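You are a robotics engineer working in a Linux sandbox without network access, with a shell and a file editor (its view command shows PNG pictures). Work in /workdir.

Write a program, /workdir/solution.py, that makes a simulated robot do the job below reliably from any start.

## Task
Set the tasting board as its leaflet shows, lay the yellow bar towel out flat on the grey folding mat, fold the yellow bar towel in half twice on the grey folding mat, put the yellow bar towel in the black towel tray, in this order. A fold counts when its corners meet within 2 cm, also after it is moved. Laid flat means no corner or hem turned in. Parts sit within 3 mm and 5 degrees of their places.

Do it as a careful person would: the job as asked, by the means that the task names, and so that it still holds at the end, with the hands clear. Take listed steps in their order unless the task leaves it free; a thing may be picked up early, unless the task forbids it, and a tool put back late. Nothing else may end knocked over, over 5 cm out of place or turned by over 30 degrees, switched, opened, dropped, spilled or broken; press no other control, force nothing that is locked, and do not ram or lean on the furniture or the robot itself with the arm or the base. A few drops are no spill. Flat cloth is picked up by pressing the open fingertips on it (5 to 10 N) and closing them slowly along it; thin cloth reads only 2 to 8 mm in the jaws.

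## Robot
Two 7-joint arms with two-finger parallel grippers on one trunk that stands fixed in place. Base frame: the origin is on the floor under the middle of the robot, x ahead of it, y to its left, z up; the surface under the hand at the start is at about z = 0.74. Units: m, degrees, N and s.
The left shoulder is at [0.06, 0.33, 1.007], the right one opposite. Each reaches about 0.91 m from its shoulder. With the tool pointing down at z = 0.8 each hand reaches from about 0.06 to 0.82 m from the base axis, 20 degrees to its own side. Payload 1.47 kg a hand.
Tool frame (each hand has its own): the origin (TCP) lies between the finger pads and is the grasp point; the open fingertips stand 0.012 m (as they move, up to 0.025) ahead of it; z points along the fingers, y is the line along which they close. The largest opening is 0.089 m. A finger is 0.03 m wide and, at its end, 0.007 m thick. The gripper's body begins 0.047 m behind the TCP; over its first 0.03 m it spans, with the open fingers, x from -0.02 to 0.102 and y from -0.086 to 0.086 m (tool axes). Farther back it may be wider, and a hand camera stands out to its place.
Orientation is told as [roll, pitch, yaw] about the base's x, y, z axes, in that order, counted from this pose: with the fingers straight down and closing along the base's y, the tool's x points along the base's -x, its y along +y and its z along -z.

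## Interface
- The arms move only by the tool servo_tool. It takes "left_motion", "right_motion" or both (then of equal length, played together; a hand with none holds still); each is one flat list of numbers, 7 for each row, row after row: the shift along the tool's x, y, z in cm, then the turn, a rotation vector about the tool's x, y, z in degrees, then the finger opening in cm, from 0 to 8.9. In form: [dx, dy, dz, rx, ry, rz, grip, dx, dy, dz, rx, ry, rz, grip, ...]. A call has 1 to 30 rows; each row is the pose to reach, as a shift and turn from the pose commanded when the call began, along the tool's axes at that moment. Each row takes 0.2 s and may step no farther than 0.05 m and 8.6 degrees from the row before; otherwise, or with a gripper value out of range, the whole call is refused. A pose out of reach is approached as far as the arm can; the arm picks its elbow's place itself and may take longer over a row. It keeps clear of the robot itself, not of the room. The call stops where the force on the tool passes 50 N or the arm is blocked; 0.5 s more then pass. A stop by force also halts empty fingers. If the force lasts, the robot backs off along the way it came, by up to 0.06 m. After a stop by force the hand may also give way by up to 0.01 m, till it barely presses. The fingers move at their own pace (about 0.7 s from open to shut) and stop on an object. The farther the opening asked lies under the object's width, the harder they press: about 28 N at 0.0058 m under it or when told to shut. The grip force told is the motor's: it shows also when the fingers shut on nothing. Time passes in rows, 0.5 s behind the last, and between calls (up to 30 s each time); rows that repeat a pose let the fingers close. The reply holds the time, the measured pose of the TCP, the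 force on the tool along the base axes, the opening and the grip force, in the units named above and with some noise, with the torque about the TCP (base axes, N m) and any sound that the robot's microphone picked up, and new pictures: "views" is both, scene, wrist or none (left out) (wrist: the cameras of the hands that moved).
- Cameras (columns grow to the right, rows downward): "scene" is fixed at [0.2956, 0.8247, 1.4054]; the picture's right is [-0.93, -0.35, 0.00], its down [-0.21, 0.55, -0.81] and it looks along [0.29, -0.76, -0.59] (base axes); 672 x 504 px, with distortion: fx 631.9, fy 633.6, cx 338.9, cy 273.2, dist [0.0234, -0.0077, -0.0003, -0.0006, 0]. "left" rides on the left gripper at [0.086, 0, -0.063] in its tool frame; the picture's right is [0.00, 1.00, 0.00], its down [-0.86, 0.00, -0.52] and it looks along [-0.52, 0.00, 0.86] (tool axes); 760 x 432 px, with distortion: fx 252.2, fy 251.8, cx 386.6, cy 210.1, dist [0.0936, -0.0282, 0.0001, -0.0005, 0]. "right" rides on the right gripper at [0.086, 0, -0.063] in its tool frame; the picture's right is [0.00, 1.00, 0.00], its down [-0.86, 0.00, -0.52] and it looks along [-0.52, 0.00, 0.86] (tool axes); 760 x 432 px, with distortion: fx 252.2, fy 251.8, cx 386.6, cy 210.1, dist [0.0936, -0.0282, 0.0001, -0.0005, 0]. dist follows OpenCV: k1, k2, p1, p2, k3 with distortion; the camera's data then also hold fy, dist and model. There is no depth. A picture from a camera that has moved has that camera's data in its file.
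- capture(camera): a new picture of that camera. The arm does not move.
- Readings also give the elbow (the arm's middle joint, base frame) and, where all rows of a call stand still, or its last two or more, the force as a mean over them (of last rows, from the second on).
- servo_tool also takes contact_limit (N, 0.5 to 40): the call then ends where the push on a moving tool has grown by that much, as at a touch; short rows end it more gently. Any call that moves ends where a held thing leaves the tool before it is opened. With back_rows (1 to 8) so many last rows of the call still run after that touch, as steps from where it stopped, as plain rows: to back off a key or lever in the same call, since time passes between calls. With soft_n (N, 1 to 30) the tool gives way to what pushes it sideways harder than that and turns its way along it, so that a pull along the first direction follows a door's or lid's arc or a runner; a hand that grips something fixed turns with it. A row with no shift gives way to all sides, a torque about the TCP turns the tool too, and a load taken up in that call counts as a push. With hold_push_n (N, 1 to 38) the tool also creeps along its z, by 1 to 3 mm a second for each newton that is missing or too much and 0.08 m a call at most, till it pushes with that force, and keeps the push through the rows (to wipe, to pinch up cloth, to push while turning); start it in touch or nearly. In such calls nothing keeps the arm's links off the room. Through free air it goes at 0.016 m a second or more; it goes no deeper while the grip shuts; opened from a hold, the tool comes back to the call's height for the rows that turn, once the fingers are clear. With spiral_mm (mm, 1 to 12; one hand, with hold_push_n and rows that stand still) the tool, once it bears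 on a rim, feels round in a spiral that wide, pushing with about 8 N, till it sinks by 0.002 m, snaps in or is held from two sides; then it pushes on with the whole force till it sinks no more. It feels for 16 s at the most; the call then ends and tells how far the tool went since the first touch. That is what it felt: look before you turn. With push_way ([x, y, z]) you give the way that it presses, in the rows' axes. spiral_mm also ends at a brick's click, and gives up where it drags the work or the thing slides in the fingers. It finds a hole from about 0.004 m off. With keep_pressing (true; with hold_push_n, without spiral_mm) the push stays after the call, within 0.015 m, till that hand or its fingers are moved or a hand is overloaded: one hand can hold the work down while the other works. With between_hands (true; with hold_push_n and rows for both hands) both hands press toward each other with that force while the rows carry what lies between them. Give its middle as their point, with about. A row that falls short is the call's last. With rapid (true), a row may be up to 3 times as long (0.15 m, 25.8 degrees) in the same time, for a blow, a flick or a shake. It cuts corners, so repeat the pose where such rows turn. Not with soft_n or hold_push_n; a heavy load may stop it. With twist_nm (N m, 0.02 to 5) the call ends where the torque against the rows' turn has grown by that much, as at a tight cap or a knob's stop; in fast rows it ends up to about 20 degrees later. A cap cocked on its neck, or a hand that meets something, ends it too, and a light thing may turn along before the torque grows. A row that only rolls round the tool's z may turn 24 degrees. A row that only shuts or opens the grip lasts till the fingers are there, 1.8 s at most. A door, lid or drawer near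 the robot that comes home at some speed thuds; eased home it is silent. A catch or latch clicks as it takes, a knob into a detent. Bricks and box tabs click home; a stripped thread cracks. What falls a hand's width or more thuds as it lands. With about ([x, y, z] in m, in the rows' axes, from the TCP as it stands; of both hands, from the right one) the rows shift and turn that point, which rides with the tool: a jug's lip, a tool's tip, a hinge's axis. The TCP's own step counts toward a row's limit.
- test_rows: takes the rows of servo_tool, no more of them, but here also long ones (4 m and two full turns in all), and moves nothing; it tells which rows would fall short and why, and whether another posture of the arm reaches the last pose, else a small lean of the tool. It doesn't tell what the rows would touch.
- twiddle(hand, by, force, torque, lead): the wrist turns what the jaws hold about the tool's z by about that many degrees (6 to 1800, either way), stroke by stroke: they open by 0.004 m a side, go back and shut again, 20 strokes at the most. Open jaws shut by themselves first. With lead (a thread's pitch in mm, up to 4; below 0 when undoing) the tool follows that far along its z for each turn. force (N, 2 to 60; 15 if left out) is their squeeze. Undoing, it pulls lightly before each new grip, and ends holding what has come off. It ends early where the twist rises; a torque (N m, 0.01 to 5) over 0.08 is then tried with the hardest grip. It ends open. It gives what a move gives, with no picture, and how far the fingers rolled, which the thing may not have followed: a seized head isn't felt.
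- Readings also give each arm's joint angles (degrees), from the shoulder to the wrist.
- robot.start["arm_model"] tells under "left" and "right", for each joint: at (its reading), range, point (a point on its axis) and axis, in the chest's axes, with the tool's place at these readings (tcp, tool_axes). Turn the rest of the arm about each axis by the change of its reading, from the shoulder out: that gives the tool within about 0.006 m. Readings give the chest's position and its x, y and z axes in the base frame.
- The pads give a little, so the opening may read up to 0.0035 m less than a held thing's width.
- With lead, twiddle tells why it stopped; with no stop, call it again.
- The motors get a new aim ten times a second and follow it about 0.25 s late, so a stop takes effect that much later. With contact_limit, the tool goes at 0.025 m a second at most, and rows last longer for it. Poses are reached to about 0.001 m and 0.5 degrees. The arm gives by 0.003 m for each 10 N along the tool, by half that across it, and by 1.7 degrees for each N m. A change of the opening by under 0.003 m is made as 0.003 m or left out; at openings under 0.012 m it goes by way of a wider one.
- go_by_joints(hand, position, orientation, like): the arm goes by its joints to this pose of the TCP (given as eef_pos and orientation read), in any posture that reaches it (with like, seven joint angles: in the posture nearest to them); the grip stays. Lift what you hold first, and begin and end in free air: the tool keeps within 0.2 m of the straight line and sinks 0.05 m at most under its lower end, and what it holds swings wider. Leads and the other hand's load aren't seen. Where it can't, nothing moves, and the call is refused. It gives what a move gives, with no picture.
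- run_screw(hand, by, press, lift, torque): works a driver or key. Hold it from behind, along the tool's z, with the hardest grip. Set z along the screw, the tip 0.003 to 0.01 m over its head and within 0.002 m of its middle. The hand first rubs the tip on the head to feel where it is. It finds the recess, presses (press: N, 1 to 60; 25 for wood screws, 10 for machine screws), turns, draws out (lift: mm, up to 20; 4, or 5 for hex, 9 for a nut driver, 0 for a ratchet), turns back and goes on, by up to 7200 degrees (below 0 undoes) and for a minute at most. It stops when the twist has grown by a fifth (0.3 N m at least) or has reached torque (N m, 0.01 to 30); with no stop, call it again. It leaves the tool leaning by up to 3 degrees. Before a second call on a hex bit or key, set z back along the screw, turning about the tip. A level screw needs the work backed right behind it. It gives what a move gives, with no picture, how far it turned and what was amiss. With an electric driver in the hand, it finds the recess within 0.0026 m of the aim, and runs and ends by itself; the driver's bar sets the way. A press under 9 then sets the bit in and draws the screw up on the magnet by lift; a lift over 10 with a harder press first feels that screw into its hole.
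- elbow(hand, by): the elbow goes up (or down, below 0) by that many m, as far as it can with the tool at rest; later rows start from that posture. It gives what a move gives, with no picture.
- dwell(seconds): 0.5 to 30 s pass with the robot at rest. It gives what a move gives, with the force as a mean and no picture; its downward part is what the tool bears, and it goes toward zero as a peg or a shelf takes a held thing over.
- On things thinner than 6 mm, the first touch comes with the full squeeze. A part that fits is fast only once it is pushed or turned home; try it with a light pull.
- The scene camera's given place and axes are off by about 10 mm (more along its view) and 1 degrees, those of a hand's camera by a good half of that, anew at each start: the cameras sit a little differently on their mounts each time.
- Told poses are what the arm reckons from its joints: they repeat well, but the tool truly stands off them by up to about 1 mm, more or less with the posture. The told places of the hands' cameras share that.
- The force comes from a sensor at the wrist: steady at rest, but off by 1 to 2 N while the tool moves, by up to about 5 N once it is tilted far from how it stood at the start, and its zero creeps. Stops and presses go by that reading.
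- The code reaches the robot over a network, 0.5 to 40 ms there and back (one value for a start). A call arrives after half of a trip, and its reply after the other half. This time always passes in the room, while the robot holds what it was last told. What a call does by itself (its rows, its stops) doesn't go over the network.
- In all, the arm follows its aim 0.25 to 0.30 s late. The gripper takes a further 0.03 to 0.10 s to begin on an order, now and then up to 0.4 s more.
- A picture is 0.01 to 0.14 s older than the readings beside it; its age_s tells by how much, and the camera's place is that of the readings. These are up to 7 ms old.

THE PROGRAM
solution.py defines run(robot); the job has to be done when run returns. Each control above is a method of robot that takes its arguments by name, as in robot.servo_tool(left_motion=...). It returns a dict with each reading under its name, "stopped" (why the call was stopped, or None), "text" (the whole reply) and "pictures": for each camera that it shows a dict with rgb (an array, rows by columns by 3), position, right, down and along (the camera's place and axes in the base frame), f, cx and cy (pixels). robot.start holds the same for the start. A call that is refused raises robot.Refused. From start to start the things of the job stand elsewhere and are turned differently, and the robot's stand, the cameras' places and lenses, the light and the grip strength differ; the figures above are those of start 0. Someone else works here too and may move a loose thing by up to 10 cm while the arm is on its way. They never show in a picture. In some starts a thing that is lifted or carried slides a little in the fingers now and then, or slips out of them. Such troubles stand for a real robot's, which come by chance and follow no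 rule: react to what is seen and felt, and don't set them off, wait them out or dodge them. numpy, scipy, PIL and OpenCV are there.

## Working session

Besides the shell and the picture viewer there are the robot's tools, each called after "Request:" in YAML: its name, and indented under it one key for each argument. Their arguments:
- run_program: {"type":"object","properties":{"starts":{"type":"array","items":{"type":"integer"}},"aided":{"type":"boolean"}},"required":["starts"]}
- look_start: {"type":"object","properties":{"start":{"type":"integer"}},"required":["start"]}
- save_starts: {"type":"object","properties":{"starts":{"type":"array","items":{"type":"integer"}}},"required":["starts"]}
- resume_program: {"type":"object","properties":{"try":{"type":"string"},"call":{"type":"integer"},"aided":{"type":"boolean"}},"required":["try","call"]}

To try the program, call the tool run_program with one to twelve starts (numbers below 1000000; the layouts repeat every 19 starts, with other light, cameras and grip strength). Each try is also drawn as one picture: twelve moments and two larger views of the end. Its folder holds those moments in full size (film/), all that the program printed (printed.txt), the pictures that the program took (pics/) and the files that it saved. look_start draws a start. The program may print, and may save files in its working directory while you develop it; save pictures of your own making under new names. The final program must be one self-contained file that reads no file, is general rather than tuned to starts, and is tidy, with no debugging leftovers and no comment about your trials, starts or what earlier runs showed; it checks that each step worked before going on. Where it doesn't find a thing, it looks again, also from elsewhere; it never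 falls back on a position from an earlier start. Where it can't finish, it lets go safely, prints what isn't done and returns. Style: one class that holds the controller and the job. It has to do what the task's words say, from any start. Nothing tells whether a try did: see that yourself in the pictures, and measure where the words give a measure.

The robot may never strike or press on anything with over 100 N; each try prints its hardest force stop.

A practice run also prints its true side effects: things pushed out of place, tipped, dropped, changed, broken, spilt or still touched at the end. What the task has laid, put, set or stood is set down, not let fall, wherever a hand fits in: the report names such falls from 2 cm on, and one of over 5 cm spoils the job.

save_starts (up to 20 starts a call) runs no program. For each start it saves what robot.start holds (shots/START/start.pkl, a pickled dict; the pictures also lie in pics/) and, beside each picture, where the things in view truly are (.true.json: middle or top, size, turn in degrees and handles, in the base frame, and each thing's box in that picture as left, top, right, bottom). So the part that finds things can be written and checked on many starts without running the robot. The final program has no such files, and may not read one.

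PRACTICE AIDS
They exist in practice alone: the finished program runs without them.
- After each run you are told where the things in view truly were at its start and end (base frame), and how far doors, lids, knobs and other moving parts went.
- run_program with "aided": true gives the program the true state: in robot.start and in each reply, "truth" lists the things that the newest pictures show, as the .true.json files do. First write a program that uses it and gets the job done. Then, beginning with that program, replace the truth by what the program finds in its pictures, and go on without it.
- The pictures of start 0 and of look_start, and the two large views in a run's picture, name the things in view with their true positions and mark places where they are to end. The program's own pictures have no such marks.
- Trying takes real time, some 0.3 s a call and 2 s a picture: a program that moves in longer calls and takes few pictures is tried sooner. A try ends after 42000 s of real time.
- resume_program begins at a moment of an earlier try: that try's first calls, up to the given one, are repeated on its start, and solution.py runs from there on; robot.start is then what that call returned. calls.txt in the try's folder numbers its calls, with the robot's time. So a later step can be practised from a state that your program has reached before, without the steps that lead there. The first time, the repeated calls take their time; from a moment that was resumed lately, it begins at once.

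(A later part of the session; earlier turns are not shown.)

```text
  File "/workdir/dev/dbg.py", line 41, in trial
    launch(robot,step)
    ~~~~~~^^^^^^^^^^^^
  File "/workdir/dev/dbg.py", line 34, in launch
    if step: step(j,g)
             ~~~~^^^^^
  File "/workdir/dev/dbg.py", line 40, in step
    g.update(j=j,log=log); exec(compile(open('/workdir/dev/x.py').read(),'x.py','exec'),g); exec(compile(text,'trial','exec'),g)
                                                                                            ~~~~^^^^^^^^^^^^^^^^^^^^^^^^^^^^^^^^
  File "trial", line 6, in <module>
  File "x.py", line 174, in quick
    j.travel({RIGHT: REST[RIGHT]}); j.survey([]); j.make_room=lambda:None; j.prepare(); del j.make_room
                                                                           ~~~~~~~~~^^
  File "main.py", line 1523, in prepare
    if self.see_tray([self.look_down(LEFT, self.mat[:2, 3] + (0.25, 0.45 + shift))]):
                      ~~~~~~~~~~~~~~^^^^^^^^^^^^^^^^^^^^^^^^^^^^^^^^^^^^^^^^^^^^^^
  File "main.py", line 1089, in look_down
    return self.look(hand)
           ~~~~~~~~~^^^^^^
  File "main.py", line 352, in look
    return self.view(self.robot.capture(camera=camera)['pictures'][camera], camera)
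                     ~~~~~~~~~~~~~~~~~~^^^^^^^^^^^^^^^
  File "/workdir/dev/dbg.py", line 16, in f
    out=getattr(s.r,name)(**kw); s.save(name,kw,out)
                                 ~~~~~~^^^^^^^^^^^^^
  File "/workdir/dev/dbg.py", line 12, in save
    if s.job and name=='capture': pickle.dump({k:v for k,v in s.job.__dict__.items() if k not in('robot','reading')},open('rec/state_%04d.pkl'%s.n,'wb'))
                                  ~~~~~~~~~~~^^^^^^^^^^^^^^^^^^^^^^^^^^^^^^^^^^^^^^^^^^^^^^^^^^^^^^^^^^^^^^^^^^^^^^^^^^^^^^^^^^^^^^^^^^^^^^^^^^^^^^^^^^^^
AttributeError: Can't get local object 'quick.<locals>.<lambda>'

start 326: the program crashed; ended at 43 s after 18 calls; force stops 0; side effects: none; picture: runs/048_start326/film.png
truly, at the start (base frame, m): tasting board middle [0.471, 0.235, 0.752], turned -89.0 degrees; orange tasting cup middle [0.348, 0.096, 0.766], turned -114.0 degrees; orange name sign middle [0.29, 0.218, 0.78], turned -66.0 degrees; green name sign middle [0.263, 0.101, 0.78], turned -81.0 degrees; purple tasting cup middle [0.363, 0.274, 0.766], turned 71.0 degrees; purple name sign middle [0.356, 0.208, 0.78], turned -173.0 degrees; cocoa shaker middle [0.347, 0.162, 0.769], turned -97.0 degrees; yellow bar towel middle [0.669, -0.117, 0.744], its own corners [[0.645, 0.074, 0.741], [0.698, -0.072, 0.743], [0.678, -0.202, 0.743], [0.635, 0.007, 0.742]], 43% lying open; grey folding mat top [0.42, -0.2, 0.74], turned 90.0 degrees; black towel tray inside top [0.67, 0.255, 0.744], turned 90.0 degrees; black towel tray middle [0.67, 0.255, 0.752], turned -90.0 degrees; leaflet middle [0.934, 0.2, 0.873], turned -90.0 degrees; valve rod middle [0.6, 0.7, 0.781], turned -90.0 degrees
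truly, at the end (base frame, m): tasting board middle [0.471, 0.235, 0.752], turned -89.0 degrees; orange tasting cup middle [0.348, 0.096, 0.766], turned -114.0 degrees; orange name sign middle [0.29, 0.218, 0.78], turned -66.0 degrees; green tasting cup middle [0.356, 0.356, 0.766], turned -153.0 degrees; green name sign middle [0.263, 0.101, 0.78], turned -81.0 degrees; purple tasting cup middle [0.363, 0.274, 0.766], turned 71.0 degrees; purple name sign middle [0.356, 0.208, 0.78], turned -173.0 degrees; cocoa shaker middle [0.347, 0.162, 0.769], turned -97.0 degrees; yellow bar towel middle [0.669, -0.117, 0.744], its own corners [[0.645, 0.074, 0.741], [0.698, -0.072, 0.743], [0.678, -0.202, 0.743], [0.635, 0.007, 0.742]], 43% lying open; grey folding mat top [0.42, -0.2, 0.74], turned 90.0 degrees; black towel tray inside top [0.67, 0.255, 0.744], turned 90.0 degrees; orange t-shirt middle [0.41, -0.605, 0.749], its own corners (two of the hem, then the upper outer ends) [[0.438, -0.589, 0.748], [0.516, -0.511, 0.755], [0.49, -0.829, 0.741], [0.511, -0.538, 0.748]], the middle of its top edge [0.534, -0.574, 0.742], 46% lying open; black towel tray middle [0.67, 0.255, 0.752], turned -90.0 degrees
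Traceback (most recent call last):
  File "solution.py", line 18, in run
    def run(robot): dbg.trial(robot,TEXT)
                    ~~~~~~~~~^^^^^^^^^^^^
  File "/workdir/dev/dbg.py", line 41, in trial
    launch(robot,step)
    ~~~~~~^^^^^^^^^^^^
  File "/workdir/dev/dbg.py", line 34, in launch
    if step: step(j,g)
             ~~~~^^^^^
  File "/workdir/dev/dbg.py", line 40, in step
    g.update(j=j,log=log); exec(compile(open('/workdir/dev/x.py').read(),'x.py','exec'),g); exec(compile(text,'trial','exec'),g)
                                                                                            ~~~~^^^^^^^^^^^^^^^^^^^^^^^^^^^^^^^^
  File "trial", line 6, in <module>
  File "x.py", line 174, in quick
    j.travel({RIGHT: REST[RIGHT]}); j.survey([]); j.make_room=lambda:None; j.prepare(); del j.make_room
                                                                           ~~~~~~~~~^^
  File "main.py", line 1523, in prepare
    if self.see_tray([self.look_down(LEFT, self.mat[:2, 3] + (0.25, 0.45 + shift))]):
                      ~~~~~~~~~~~~~~^^^^^^^^^^^^^^^^^^^^^^^^^^^^^^^^^^^^^^^^^^^^^^
  File "main.py", line 1089, in look_down
    return self.look(hand)
           ~~~~~~~~~^^^^^^
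  File "main.py", line 352, in look
    return self.view(self.robot.capture(camera=camera)['pictures'][camera], camera)
                     ~~~~~~~~~~~~~~~~~~^^^^^^^^^^^^^^^
  File "/workdir/dev/dbg.py", line 16, in f
    out=getattr(s.r,name)(**kw); s.save(name,kw,out)
                                 ~~~~~~^^^^^^^^^^^^^
  File "/workdir/dev/dbg.py", line 12, in save
    if s.job and name=='capture': pickle.dump({k:v for k,v in s.job.__dict__.items() if k not in('robot','reading')},open('rec/state_%04d.pkl'%s.n,'wb'))
                                  ~~~~~~~~~~~^^^^^^^^^^^^^^^^^^^^^^^^^^^^^^^^^^^^^^^^^^^^^^^^^^^^^^^^^^^^^^^^^^^^^^^^^^^^^^^^^^^^^^^^^^^^^^^^^^^^^^^^^^^^
AttributeError: Can't get local object 'quick.<locals>.<lambda>'

start 334: the program crashed; ended at 43 s after 18 calls; force stops 0; side effects: none; picture: runs/048_start334/film.png
truly, at the start (base frame, m): tasting board middle [0.471, 0.188, 0.752], turned 88.0 degrees; orange tasting cup middle [0.364, 0.15, 0.766], turned 101.0 degrees; orange name sign middle [0.449, 0.388, 0.78], turned -35.0 degrees; green tasting cup middle [0.309, 0.344, 0.766], turned -4.0 degrees; green name sign middle [0.372, 0.064, 0.78], turned 63.0 degrees; purple tasting cup middle [0.343, 0.27, 0.766], turned 88.0 degrees; purple name sign middle [0.296, 0.179, 0.78], turned 118.0 degrees; cocoa shaker middle [0.313, 0.058, 0.769], turned -15.0 degrees; yellow bar towel middle [0.706, -0.1, 0.744], its own corners [[0.659, 0.087, 0.741], [0.73, -0.05, 0.743], [0.726, -0.181, 0.743], [0.657, 0.02, 0.742]], 44% lying open; grey folding mat top [0.42, -0.2, 0.74], turned 90.0 degrees; black towel tray inside top [0.67, 0.255, 0.744], turned 90.0 degrees; black towel tray middle [0.67, 0.255, 0.752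], turned -90.0 degrees
truly, at the end (base frame, m): tasting board middle [0.471, 0.188, 0.752], turned 88.0 degrees; orange tasting cup middle [0.364, 0.15, 0.766], turned 101.0 degrees; orange name sign middle [0.449, 0.388, 0.78], turned -35.0 degrees; green tasting cup middle [0.309, 0.344, 0.766], turned -4.0 degrees; green name sign middle [0.372, 0.064, 0.78], turned 63.0 degrees; purple tasting cup middle [0.343, 0.27, 0.766], turned 88.0 degrees; purple name sign middle [0.296, 0.179, 0.78], turned 118.0 degrees; cocoa shaker middle [0.313, 0.058, 0.769], turned -15.0 degrees; yellow bar towel middle [0.706, -0.1, 0.744], its own corners [[0.659, 0.087, 0.741], [0.73, -0.05, 0.743], [0.726, -0.181, 0.743], [0.657, 0.02, 0.742]], 44% lying open; grey folding mat top [0.42, -0.2, 0.74], turned 90.0 degrees; black towel tray inside top [0.67, 0.255, 0.744], turned 90.0 degrees; orange t-shirt middle [0.41, -0.605, 0.749], its own corners (two of the hem, then the upper outer ends) [[0.438, -0.59, 0.748], [0.516, -0.511, 0.755], [0.49, -0.83, 0.741], [0.511, -0.538, 0.748]], the middle of its top edge [0.534, -0.575, 0.742], 46% lying open; black towel tray middle [0.67, 0.255, 0.752], turned -90.0 degrees
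Traceback (most recent call last):
  File "solution.py", line 18, in run
    def run(robot): dbg.trial(robot,TEXT)
                    ~~~~~~~~~^^^^^^^^^^^^
  File "/workdir/dev/dbg.py", line 41, in trial
    launch(robot,step)
    ~~~~~~^^^^^^^^^^^^
  File "/workdir/dev/dbg.py", line 34, in launch
    if step: step(j,g)
             ~~~~^^^^^
  File "/workdir/dev/dbg.py", line 40, in step
    g.update(j=j,log=log); exec(compile(open('/workdir/dev/x.py').read(),'x.py','exec'),g); exec(compile(text,'trial','exec'),g)
                                                                                            ~~~~^^^^^^^^^^^^^^^^^^^^^^^^^^^^^^^^
  File "trial", line 6, in <module>
  File "x.py", line 174, in quick
    j.travel({RIGHT: REST[RIGHT]}); j.survey([]); j.make_room=lambda:None; j.prepare(); del j.make_room
                                                                           ~~~~~~~~~^^
  File "main.py", line 1523, in prepare
    if self.see_tray([self.look_down(LEFT, self.mat[:2, 3] + (0.25, 0.45 + shift))]):
                      ~~~~~~~~~~~~~~^^^^^^^^^^^^^^^^^^^^^^^^^^^^^^^^^^^^^^^^^^^^^^
  File "main.py", line 1089, in look_down
    return self.look(hand)
           ~~~~~~~~~^^^^^^
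  File "main.py", line 352, in look
    return self.view(self.robot.capture(camera=camera)['pictures'][camera], camera)
                     ~~~~~~~~~~~~~~~~~~^^^^^^^^^^^^^^^
  File "/workdir/dev/dbg.py", line 16, in f
    out=getattr(s.r,name)(**kw); s.save(name,kw,out)
                                 ~~~~~~^^^^^^^^^^^^^
  File "/workdir/dev/dbg.py", line 12, in save
    if s.job and name=='capture': pickle.dump({k:v for k,v in s.job.__dict__.items() if k not in('robot','reading')},open('rec/state_%04d.pkl'%s.n,'wb'))
                                  ~~~~~~~~~~~^^^^^^^^^^^^^^^^^^^^^^^^^^^^^^^^^^^^^^^^^^^^^^^^^^^^^^^^^^^^^^^^^^^^^^^^^^^^^^^^^^^^^^^^^^^^^^^^^^^^^^^^^^^^
AttributeError: Can't get local object 'quick.<locals>.<lambda>'

start 337: the program crashed; ended at 43 s after 18 calls; force stops 0; side effects: none; picture: runs/048_start337/film.png
truly, at the start (base frame, m): tasting board middle [0.489, 0.162, 0.752], turned -85.0 degrees; orange tasting cup middle [0.283, 0.397, 0.766], turned -84.0 degrees; orange name sign middle [0.321, 0.263, 0.78], turned 1.0 degrees; green tasting cup middle [0.29, 0.081, 0.766], turned 174.0 degrees; green name sign middle [0.362, 0.133, 0.78], turned 158.0 degrees; purple tasting cup middle [0.359, 0.21, 0.766], turned 85.0 degrees; purple name sign middle [0.273, 0.32, 0.78], turned -104.0 degrees; cocoa shaker middle [0.353, 0.076, 0.769], turned -56.0 degrees; yellow bar towel middle [0.676, -0.088, 0.744], its own corners [[0.638, 0.101, 0.741], [0.703, -0.044, 0.743], [0.692, -0.173, 0.743], [0.632, 0.033, 0.742]], 44% lying open; grey folding mat top [0.42, -0.2, 0.74], turned 90.0 degrees; black towel tray inside top [0.67, 0.255, 0.744], turned 90.0 degrees; black towel tray middle [0.67, 0.255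, 0.752], turned -90.0 degrees
truly, at the end (base frame, m): tasting board middle [0.489, 0.162, 0.752], turned -85.0 degrees; orange tasting cup middle [0.283, 0.397, 0.766], turned -84.0 degrees; orange name sign middle [0.321, 0.263, 0.78], turned 1.0 degrees; green tasting cup middle [0.29, 0.081, 0.766], turned 174.0 degrees; green name sign middle [0.362, 0.133, 0.78], turned 158.0 degrees; purple tasting cup middle [0.359, 0.21, 0.766], turned 85.0 degrees; purple name sign middle [0.273, 0.32, 0.78], turned -104.0 degrees; cocoa shaker middle [0.353, 0.076, 0.769], turned -56.0 degrees; yellow bar towel middle [0.676, -0.088, 0.744], its own corners [[0.638, 0.101, 0.741], [0.703, -0.044, 0.743], [0.692, -0.173, 0.743], [0.632, 0.033, 0.742]], 44% lying open; grey folding mat top [0.42, -0.2, 0.74], turned 90.0 degrees; black towel tray inside top [0.67, 0.255, 0.744], turned 90.0 degrees; orange t-shirt middle [0.41, -0.605, 0.749], its own corners (two of the hem, then the upper outer ends) [[0.438, -0.589, 0.748], [0.516, -0.511, 0.755], [0.49, -0.829, 0.741], [0.511, -0.538, 0.748]], the middle of its top edge [0.534, -0.574, 0.742], 46% lying open; black towel tray middle [0.67, 0.255, 0.752], turned -90.0 degrees
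Traceback (most recent call last):
  File "solution.py", line 18, in run
    def run(robot): dbg.trial(robot,TEXT)
                    ~~~~~~~~~^^^^^^^^^^^^
  File "/workdir/dev/dbg.py", line 41, in trial
    launch(robot,step)
    ~~~~~~^^^^^^^^^^^^
  File "/workdir/dev/dbg.py", line 34, in launch
    if step: step(j,g)
             ~~~~^^^^^
  File "/workdir/dev/dbg.py", line 40, in step
    g.update(j=j,log=log); exec(compile(open('/workdir/dev/x.py').read(),'x.py','exec'),g); exec(compile(text,'trial','exec'),g)
                                                                                            ~~~~^^^^^^^^^^^^^^^^^^^^^^^^^^^^^^^^
  File "trial", line 6, in <module>
  File "x.py", line 174, in quick
    j.travel({RIGHT: REST[RIGHT]}); j.survey([]); j.make_room=lambda:None; j.prepare(); del j.make_room
                                                                           ~~~~~~~~~^^
  File "main.py", line 1523, in prepare
    if self.see_tray([self.look_down(LEFT, self.mat[:2, 3] + (0.25, 0.45 + shift))]):
                      ~~~~~~~~~~~~~~^^^^^^^^^^^^^^^^^^^^^^^^^^^^^^^^^^^^^^^^^^^^^^
  File "main.py", line 1089, in look_down
    return self.look(hand)
           ~~~~~~~~~^^^^^^
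  File "main.py", line 352, in look
    return self.view(self.robot.capture(camera=camera)['pictures'][camera], camera)
                     ~~~~~~~~~~~~~~~~~~^^^^^^^^^^^^^^^
  File "/workdir/dev/dbg.py", line 16, in f
    out=getattr(s.r,name)(**kw); s.save(name,kw,out)
                                 ~~~~~~^^^^^^^^^^^^^
  File "/workdir/dev/dbg.py", line 12, in save
    if s.job and name=='capture': pickle.dump({k:v for k,v in s.job.__dict__.items() if k not in('robot','reading')},open('rec/state_%04d.pkl'%s.n,'wb'))
                                  ~~~~~~~~~~~^^^^^^^^^^^^^^^^^^^^^^^^^^^^^^^^^^^^^^^^^^^^^^^^^^^^^^^^^^^^^^^^^^^^^^^^^^^^^^^^^^^^^^^^^^^^^^^^^^^^^^^^^^^^
AttributeError: Can't get local object 'quick.<locals>.<lambda>'

start 339: the program crashed; ended at 43 s after 18 calls; force stops 0; side effects: none; picture: runs/048_start339/film.png
truly, at the start (base frame, m): tasting board middle [0.489, 0.273, 0.752], turned 92.0 degrees; orange tasting cup middle [0.264, 0.115, 0.766], turned -138.0 degrees; orange name sign middle [0.507, 0.086, 0.78], turned 172.0 degrees; green tasting cup middle [0.373, 0.264, 0.766], turned 33.0 degrees; green name sign middle [0.357, 0.387, 0.78], turned -99.0 degrees; purple tasting cup middle [0.281, 0.226, 0.766], turned -60.0 degrees; purple name sign middle [0.292, 0.314, 0.78], turned -128.0 degrees; cocoa shaker middle [0.372, 0.192, 0.769], turned 0.0 degrees; yellow bar towel middle [0.667, -0.129, 0.744], its own corners [[0.613, 0.055, 0.741], [0.685, -0.08, 0.743], [0.687, -0.212, 0.743], [0.612, -0.012, 0.742]], 44% lying open; grey folding mat top [0.42, -0.2, 0.74], turned 90.0 degrees; black towel tray inside top [0.67, 0.255, 0.744], turned 90.0 degrees; black towel tray middle [0.67, 0.255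, 0.752], turned -90.0 degrees
truly, at the end (base frame, m): tasting board middle [0.489, 0.273, 0.752], turned 92.0 degrees; orange tasting cup middle [0.264, 0.115, 0.766], turned -138.0 degrees; orange name sign middle [0.507, 0.086, 0.78], turned 172.0 degrees; green tasting cup middle [0.373, 0.264, 0.766], turned 33.0 degrees; green name sign middle [0.357, 0.387, 0.78], turned -99.0 degrees; purple tasting cup middle [0.281, 0.226, 0.766], turned -60.0 degrees; purple name sign middle [0.292, 0.314, 0.78], turned -128.0 degrees; cocoa shaker middle [0.372, 0.192, 0.769], turned 0.0 degrees; yellow bar towel middle [0.667, -0.129, 0.744], its own corners [[0.613, 0.055, 0.741], [0.685, -0.08, 0.743], [0.687, -0.212, 0.743], [0.612, -0.012, 0.742]], 44% lying open; grey folding mat top [0.42, -0.2, 0.74], turned 90.0 degrees; black towel tray inside top [0.67, 0.255, 0.744], turned 90.0 degrees; orange t-shirt middle [0.41, -0.605, 0.749], its own corners (two of the hem, then the upper outer ends) [[0.438, -0.589, 0.748], [0.516, -0.511, 0.755], [0.49, -0.829, 0.741], [0.511, -0.538, 0.748]], the middle of its top edge [0.534, -0.574, 0.742], 46% lying open; black towel tray middle [0.67, 0.255, 0.752], turned -90.0 degrees; leaflet middle [0.925, 0.198, 0.873], turned -89.0 degrees
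Traceback (most recent call last):
  File "solution.py", line 18, in run
    def run(robot): dbg.trial(robot,TEXT)
                    ~~~~~~~~~^^^^^^^^^^^^
  File "/workdir/dev/dbg.py", line 41, in trial
    launch(robot,step)
    ~~~~~~^^^^^^^^^^^^
  File "/workdir/dev/dbg.py", line 34, in launch
    if step: step(j,g)
             ~~~~^^^^^
  File "/workdir/dev/dbg.py", line 40, in step
    g.update(j=j,log=log); exec(compile(open('/workdir/dev/x.py').read(),'x.py','exec'),g); exec(compile(text,'trial','exec'),g)
                                                                                            ~~~~^^^^^^^^^^^^^^^^^^^^^^^^^^^^^^^^
  File "trial", line 6, in <module>
  File "x.py", line 174, in quick
    j.travel({RIGHT: REST[RIGHT]}); j.survey([]); j.make_room=lambda:None; j.prepare(); del j.make_room
                                                                           ~~~~~~~~~^^
  File "main.py", line 1523, in prepare
    if self.see_tray([self.look_down(LEFT, self.mat[:2, 3] + (0.25, 0.45 + shift))]):
                      ~~~~~~~~~~~~~~^^^^^^^^^^^^^^^^^^^^^^^^^^^^^^^^^^^^^^^^^^^^^^
  File "main.py", line 1089, in look_down
    return self.look(hand)
           ~~~~~~~~~^^^^^^
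  File "main.py", line 352, in look
    return self.view(self.robot.capture(camera=camera)['pictures'][camera], camera)
                     ~~~~~~~~~~~~~~~~~~^^^^^^^^^^^^^^^
  File "/workdir/dev/dbg.py", line 16, in f
    out=getattr(s.r,name)(**kw); s.save(name,kw,out)
                                 ~~~~~~^^^^^^^^^^^^^
  File "/workdir/dev/dbg.py", line 12, in save
    if s.job and name=='capture': pickle.dump({k:v for k,v in s.job.__dict__.items() if k not in('robot','reading')},open('rec/state_%04d.pkl'%s.n,'wb'))
                                  ~~~~~~~~~~~^^^^^^^^^^^^^^^^^^^^^^^^^^^^^^^^^^^^^^^^^^^^^^^^^^^^^^^^^^^^^^^^^^^^^^^^^^^^^^^^^^^^^^^^^^^^^^^^^^^^^^^^^^^^
AttributeError: Can't get local object 'quick.<locals>.<lambda>'

start 340: the program crashed; ended at 43 s after 18 calls; force stops 0; side effects: none; picture: runs/048_start340/film.png
truly, at the start (base frame, m): tasting board middle [0.494, 0.201, 0.752], turned -89.0 degrees; orange tasting cup middle [0.373, 0.084, 0.766], turned 74.0 degrees; orange name sign middle [0.268, 0.414, 0.78], turned 145.0 degrees; green tasting cup middle [0.394, 0.315, 0.766], turned 169.0 degrees; green name sign middle [0.389, 0.175, 0.78], turned 34.0 degrees; purple tasting cup middle [0.263, 0.284, 0.766], turned -74.0 degrees; purple name sign middle [0.354, 0.251, 0.78], turned 23.0 degrees; cocoa shaker middle [0.277, 0.12, 0.769], turned 57.0 degrees; yellow bar towel middle [0.683, -0.092, 0.744], its own corners [[0.646, 0.097, 0.741], [0.71, -0.046, 0.743], [0.698, -0.177, 0.743], [0.64, 0.03, 0.742]], 43% lying open; grey folding mat top [0.42, -0.2, 0.74], turned 90.0 degrees; black towel tray inside top [0.67, 0.255, 0.744], turned 90.0 degrees; black towel tray middle [0.67, 0.255,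 0.752], turned -90.0 degrees
truly, at the end (base frame, m): tasting board middle [0.494, 0.201, 0.752], turned -89.0 degrees; orange tasting cup middle [0.373, 0.084, 0.766], turned 74.0 degrees; orange name sign middle [0.268, 0.414, 0.78], turned 145.0 degrees; green tasting cup middle [0.394, 0.315, 0.766], turned 169.0 degrees; green name sign middle [0.389, 0.175, 0.78], turned 34.0 degrees; purple tasting cup middle [0.263, 0.284, 0.766], turned -74.0 degrees; purple name sign middle [0.354, 0.251, 0.78], turned 23.0 degrees; cocoa shaker middle [0.277, 0.12, 0.769], turned 57.0 degrees; yellow bar towel middle [0.683, -0.092, 0.744], its own corners [[0.646, 0.097, 0.741], [0.71, -0.046, 0.743], [0.698, -0.177, 0.743], [0.64, 0.03, 0.742]], 43% lying open; grey folding mat top [0.42, -0.2, 0.74], turned 90.0 degrees; black towel tray inside top [0.67, 0.255, 0.744], turned 90.0 degrees; orange t-shirt middle [0.41, -0.605, 0.749], its own corners (two of the hem, then the upper outer ends) [[0.438, -0.589, 0.748], [0.516, -0.511, 0.755], [0.49, -0.829, 0.741], [0.511, -0.538, 0.748]], the middle of its top edge [0.534, -0.574, 0.742], 46% lying open; black towel tray middle [0.67, 0.255, 0.752], turned -90.0 degrees
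Traceback (most recent call last):
  File "solution.py", line 18, in run
    def run(robot): dbg.trial(robot,TEXT)
                    ~~~~~~~~~^^^^^^^^^^^^
  File "/workdir/dev/dbg.py", line 41, in trial
    launch(robot,step)
    ~~~~~~^^^^^^^^^^^^
  File "/workdir/dev/dbg.py", line 34, in launch
    if step: step(j,g)
             ~~~~^^^^^
  File "/workdir/dev/dbg.py", line 40, in step
    g.update(j=j,log=log); exec(compile(open('/workdir/dev/x.py').read(),'x.py','exec'),g); exec(compile(text,'trial','exec'),g)
                                                                                            ~~~~^^^^^^^^^^^^^^^^^^^^^^^^^^^^^^^^
  File "trial", line 6, in <module>
  File "x.py", line 174, in quick
    j.travel({RIGHT: REST[RIGHT]}); j.survey([]); j.make_room=lambda:None; j.prepare(); del j.make_room
                                                                           ~~~~~~~~~^^
  File "main.py", line 1523, in prepare
    if self.see_tray([self.look_down(LEFT, self.mat[:2, 3] + (0.25, 0.45 + shift))]):
                      ~~~~~~~~~~~~~~^^^^^^^^^^^^^^^^^^^^^^^^^^^^^^^^^^^^^^^^^^^^^^
  File "main.py", line 1089, in look_down
    return self.look(hand)
           ~~~~~~~~~^^^^^^
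  File "main.py", line 352, in look
    return self.view(self.robot.capture(camera=camera)['pictures'][camera], camera)
                     ~~~~~~~~~~~~~~~~~~^^^^^^^^^^^^^^^
  File "/workdir/dev/dbg.py", line 16, in f
    out=getattr(s.r,name)(**kw); s.save(name,kw,out)
                                 ~~~~~~^^^^^^^^^^^^^
  File "/workdir/dev/dbg.py", line 12, in save
    if s.job and name=='capture': pickle.dump({k:v for k,v in s.job.__dict__.items() if k not in('robot','reading')},open('rec/state_%04d.pkl'%s.n,'wb'))
                                  ~~~~~~~~~~~^^^^^^^^^^^^^^^^^^^^^^^^^^^^^^^^^^^^^^^^^^^^^^^^^^^^^^^^^^^^^^^^^^^^^^^^^^^^^^^^^^^^^^^^^^^^^^^^^^^^^^^^^^^^
AttributeError: Can't get local object 'quick.<locals>.<lambda>'

start 341: the program crashed; ended at 42 s after 18 calls; force stops 0; side effects: none; picture: runs/048_start341/film.png
truly, at the start (base frame, m): tasting board middle [0.48, 0.326, 0.752], turned -89.0 degrees; orange tasting cup middle [0.321, 0.278, 0.766], turned 113.0 degrees; orange name sign middle [0.318, 0.172, 0.78], turned 100.0 degrees; green tasting cup middle [0.348, 0.491, 0.766], turned 31.0 degrees; green name sign middle [0.394, 0.157, 0.78], turned -171.0 degrees; purple tasting cup middle [0.337, 0.372, 0.766], turned 72.0 degrees; purple name sign middle [0.261, 0.387, 0.78], turned -74.0 degrees; cocoa shaker middle [0.266, 0.211, 0.769], turned -77.0 degrees; yellow bar towel middle [0.675, -0.029, 0.744], its own corners [[0.636, 0.159, 0.741], [0.7, 0.02, 0.743], [0.691, -0.111, 0.743], [0.63, 0.092, 0.742]], 43% lying open; grey folding mat top [0.42, -0.1, 0.74], turned 90.0 degrees; black towel tray inside top [0.67, 0.355, 0.744], turned 90.0 degrees; black towel tray middle [0.67, 0.355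, 0.752], turned -90.0 degrees
truly, at the end (base frame, m): tasting board middle [0.48, 0.326, 0.752], turned -89.0 degrees; orange tasting cup middle [0.321, 0.278, 0.766], turned 113.0 degrees; orange name sign middle [0.318, 0.172, 0.78], turned 100.0 degrees; green tasting cup middle [0.348, 0.491, 0.766], turned 31.0 degrees; green name sign middle [0.394, 0.157, 0.78], turned -171.0 degrees; purple tasting cup middle [0.337, 0.372, 0.766], turned 72.0 degrees; purple name sign middle [0.261, 0.387, 0.78], turned -74.0 degrees; cocoa shaker middle [0.266, 0.211, 0.769], turned -77.0 degrees; yellow bar towel middle [0.675, -0.029, 0.744], its own corners [[0.636, 0.159, 0.741], [0.7, 0.02, 0.743], [0.691, -0.111, 0.743], [0.63, 0.092, 0.742]], 43% lying open; grey folding mat top [0.42, -0.1, 0.74], turned 90.0 degrees; black towel tray inside top [0.67, 0.355, 0.744], turned 90.0 degrees; orange t-shirt middle [0.41, -0.505, 0.749], its own corners (two of the hem, then the upper outer ends) [[0.438, -0.49, 0.748], [0.516, -0.411, 0.755], [0.49, -0.73, 0.741], [0.511, -0.438, 0.748]], the middle of its top edge [0.534, -0.475, 0.742], 46% lying open; black towel tray middle [0.67, 0.355, 0.752], turned -90.0 degrees
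Traceback (most recent call last):
  File "solution.py", line 18, in run
    def run(robot): dbg.trial(robot,TEXT)
                    ~~~~~~~~~^^^^^^^^^^^^
  File "/workdir/dev/dbg.py", line 41, in trial
    launch(robot,step)
    ~~~~~~^^^^^^^^^^^^
  File "/workdir/dev/dbg.py", line 34, in launch
    if step: step(j,g)
             ~~~~^^^^^
  File "/workdir/dev/dbg.py", line 40, in step
    g.update(j=j,log=log); exec(compile(open('/workdir/dev/x.py').read(),'x.py','exec'),g); exec(compile(text,'trial','exec'),g)
                                                                                            ~~~~^^^^^^^^^^^^^^^^^^^^^^^^^^^^^^^^
  File "trial", line 6, in <module>
  File "x.py", line 174, in quick
    j.travel({RIGHT: REST[RIGHT]}); j.survey([]); j.make_room=lambda:None; j.prepare(); del j.make_room
                                                                           ~~~~~~~~~^^
  File "main.py", line 1523, in prepare
    if self.see_tray([self.look_down(LEFT, self.mat[:2, 3] + (0.25, 0.45 + shift))]):
                      ~~~~~~~~~~~~~~^^^^^^^^^^^^^^^^^^^^^^^^^^^^^^^^^^^^^^^^^^^^^^
  File "main.py", line 1089, in look_down
    return self.look(hand)
           ~~~~~~~~~^^^^^^
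  File "main.py", line 352, in look
    return self.view(self.robot.capture(camera=camera)['pictures'][camera], camera)
                     ~~~~~~~~~~~~~~~~~~^^^^^^^^^^^^^^^
  File "/workdir/dev/dbg.py", line 16, in f
    out=getattr(s.r,name)(**kw); s.save(name,kw,out)
                                 ~~~~~~^^^^^^^^^^^^^
  File "/workdir/dev/dbg.py", line 12, in save
    if s.job and name=='capture': pickle.dump({k:v for k,v in s.job.__dict__.items() if k not in('robot','reading')},open('rec/state_%04d.pkl'%s.n,'wb'))
                                  ~~~~~~~~~~~^^^^^^^^^^^^^^^^^^^^^^^^^^^^^^^^^^^^^^^^^^^^^^^^^^^^^^^^^^^^^^^^^^^^^^^^^^^^^^^^^^^^^^^^^^^^^^^^^^^^^^^^^^^^
AttributeError: Can't get local object 'quick.<locals>.<lambda>'
```

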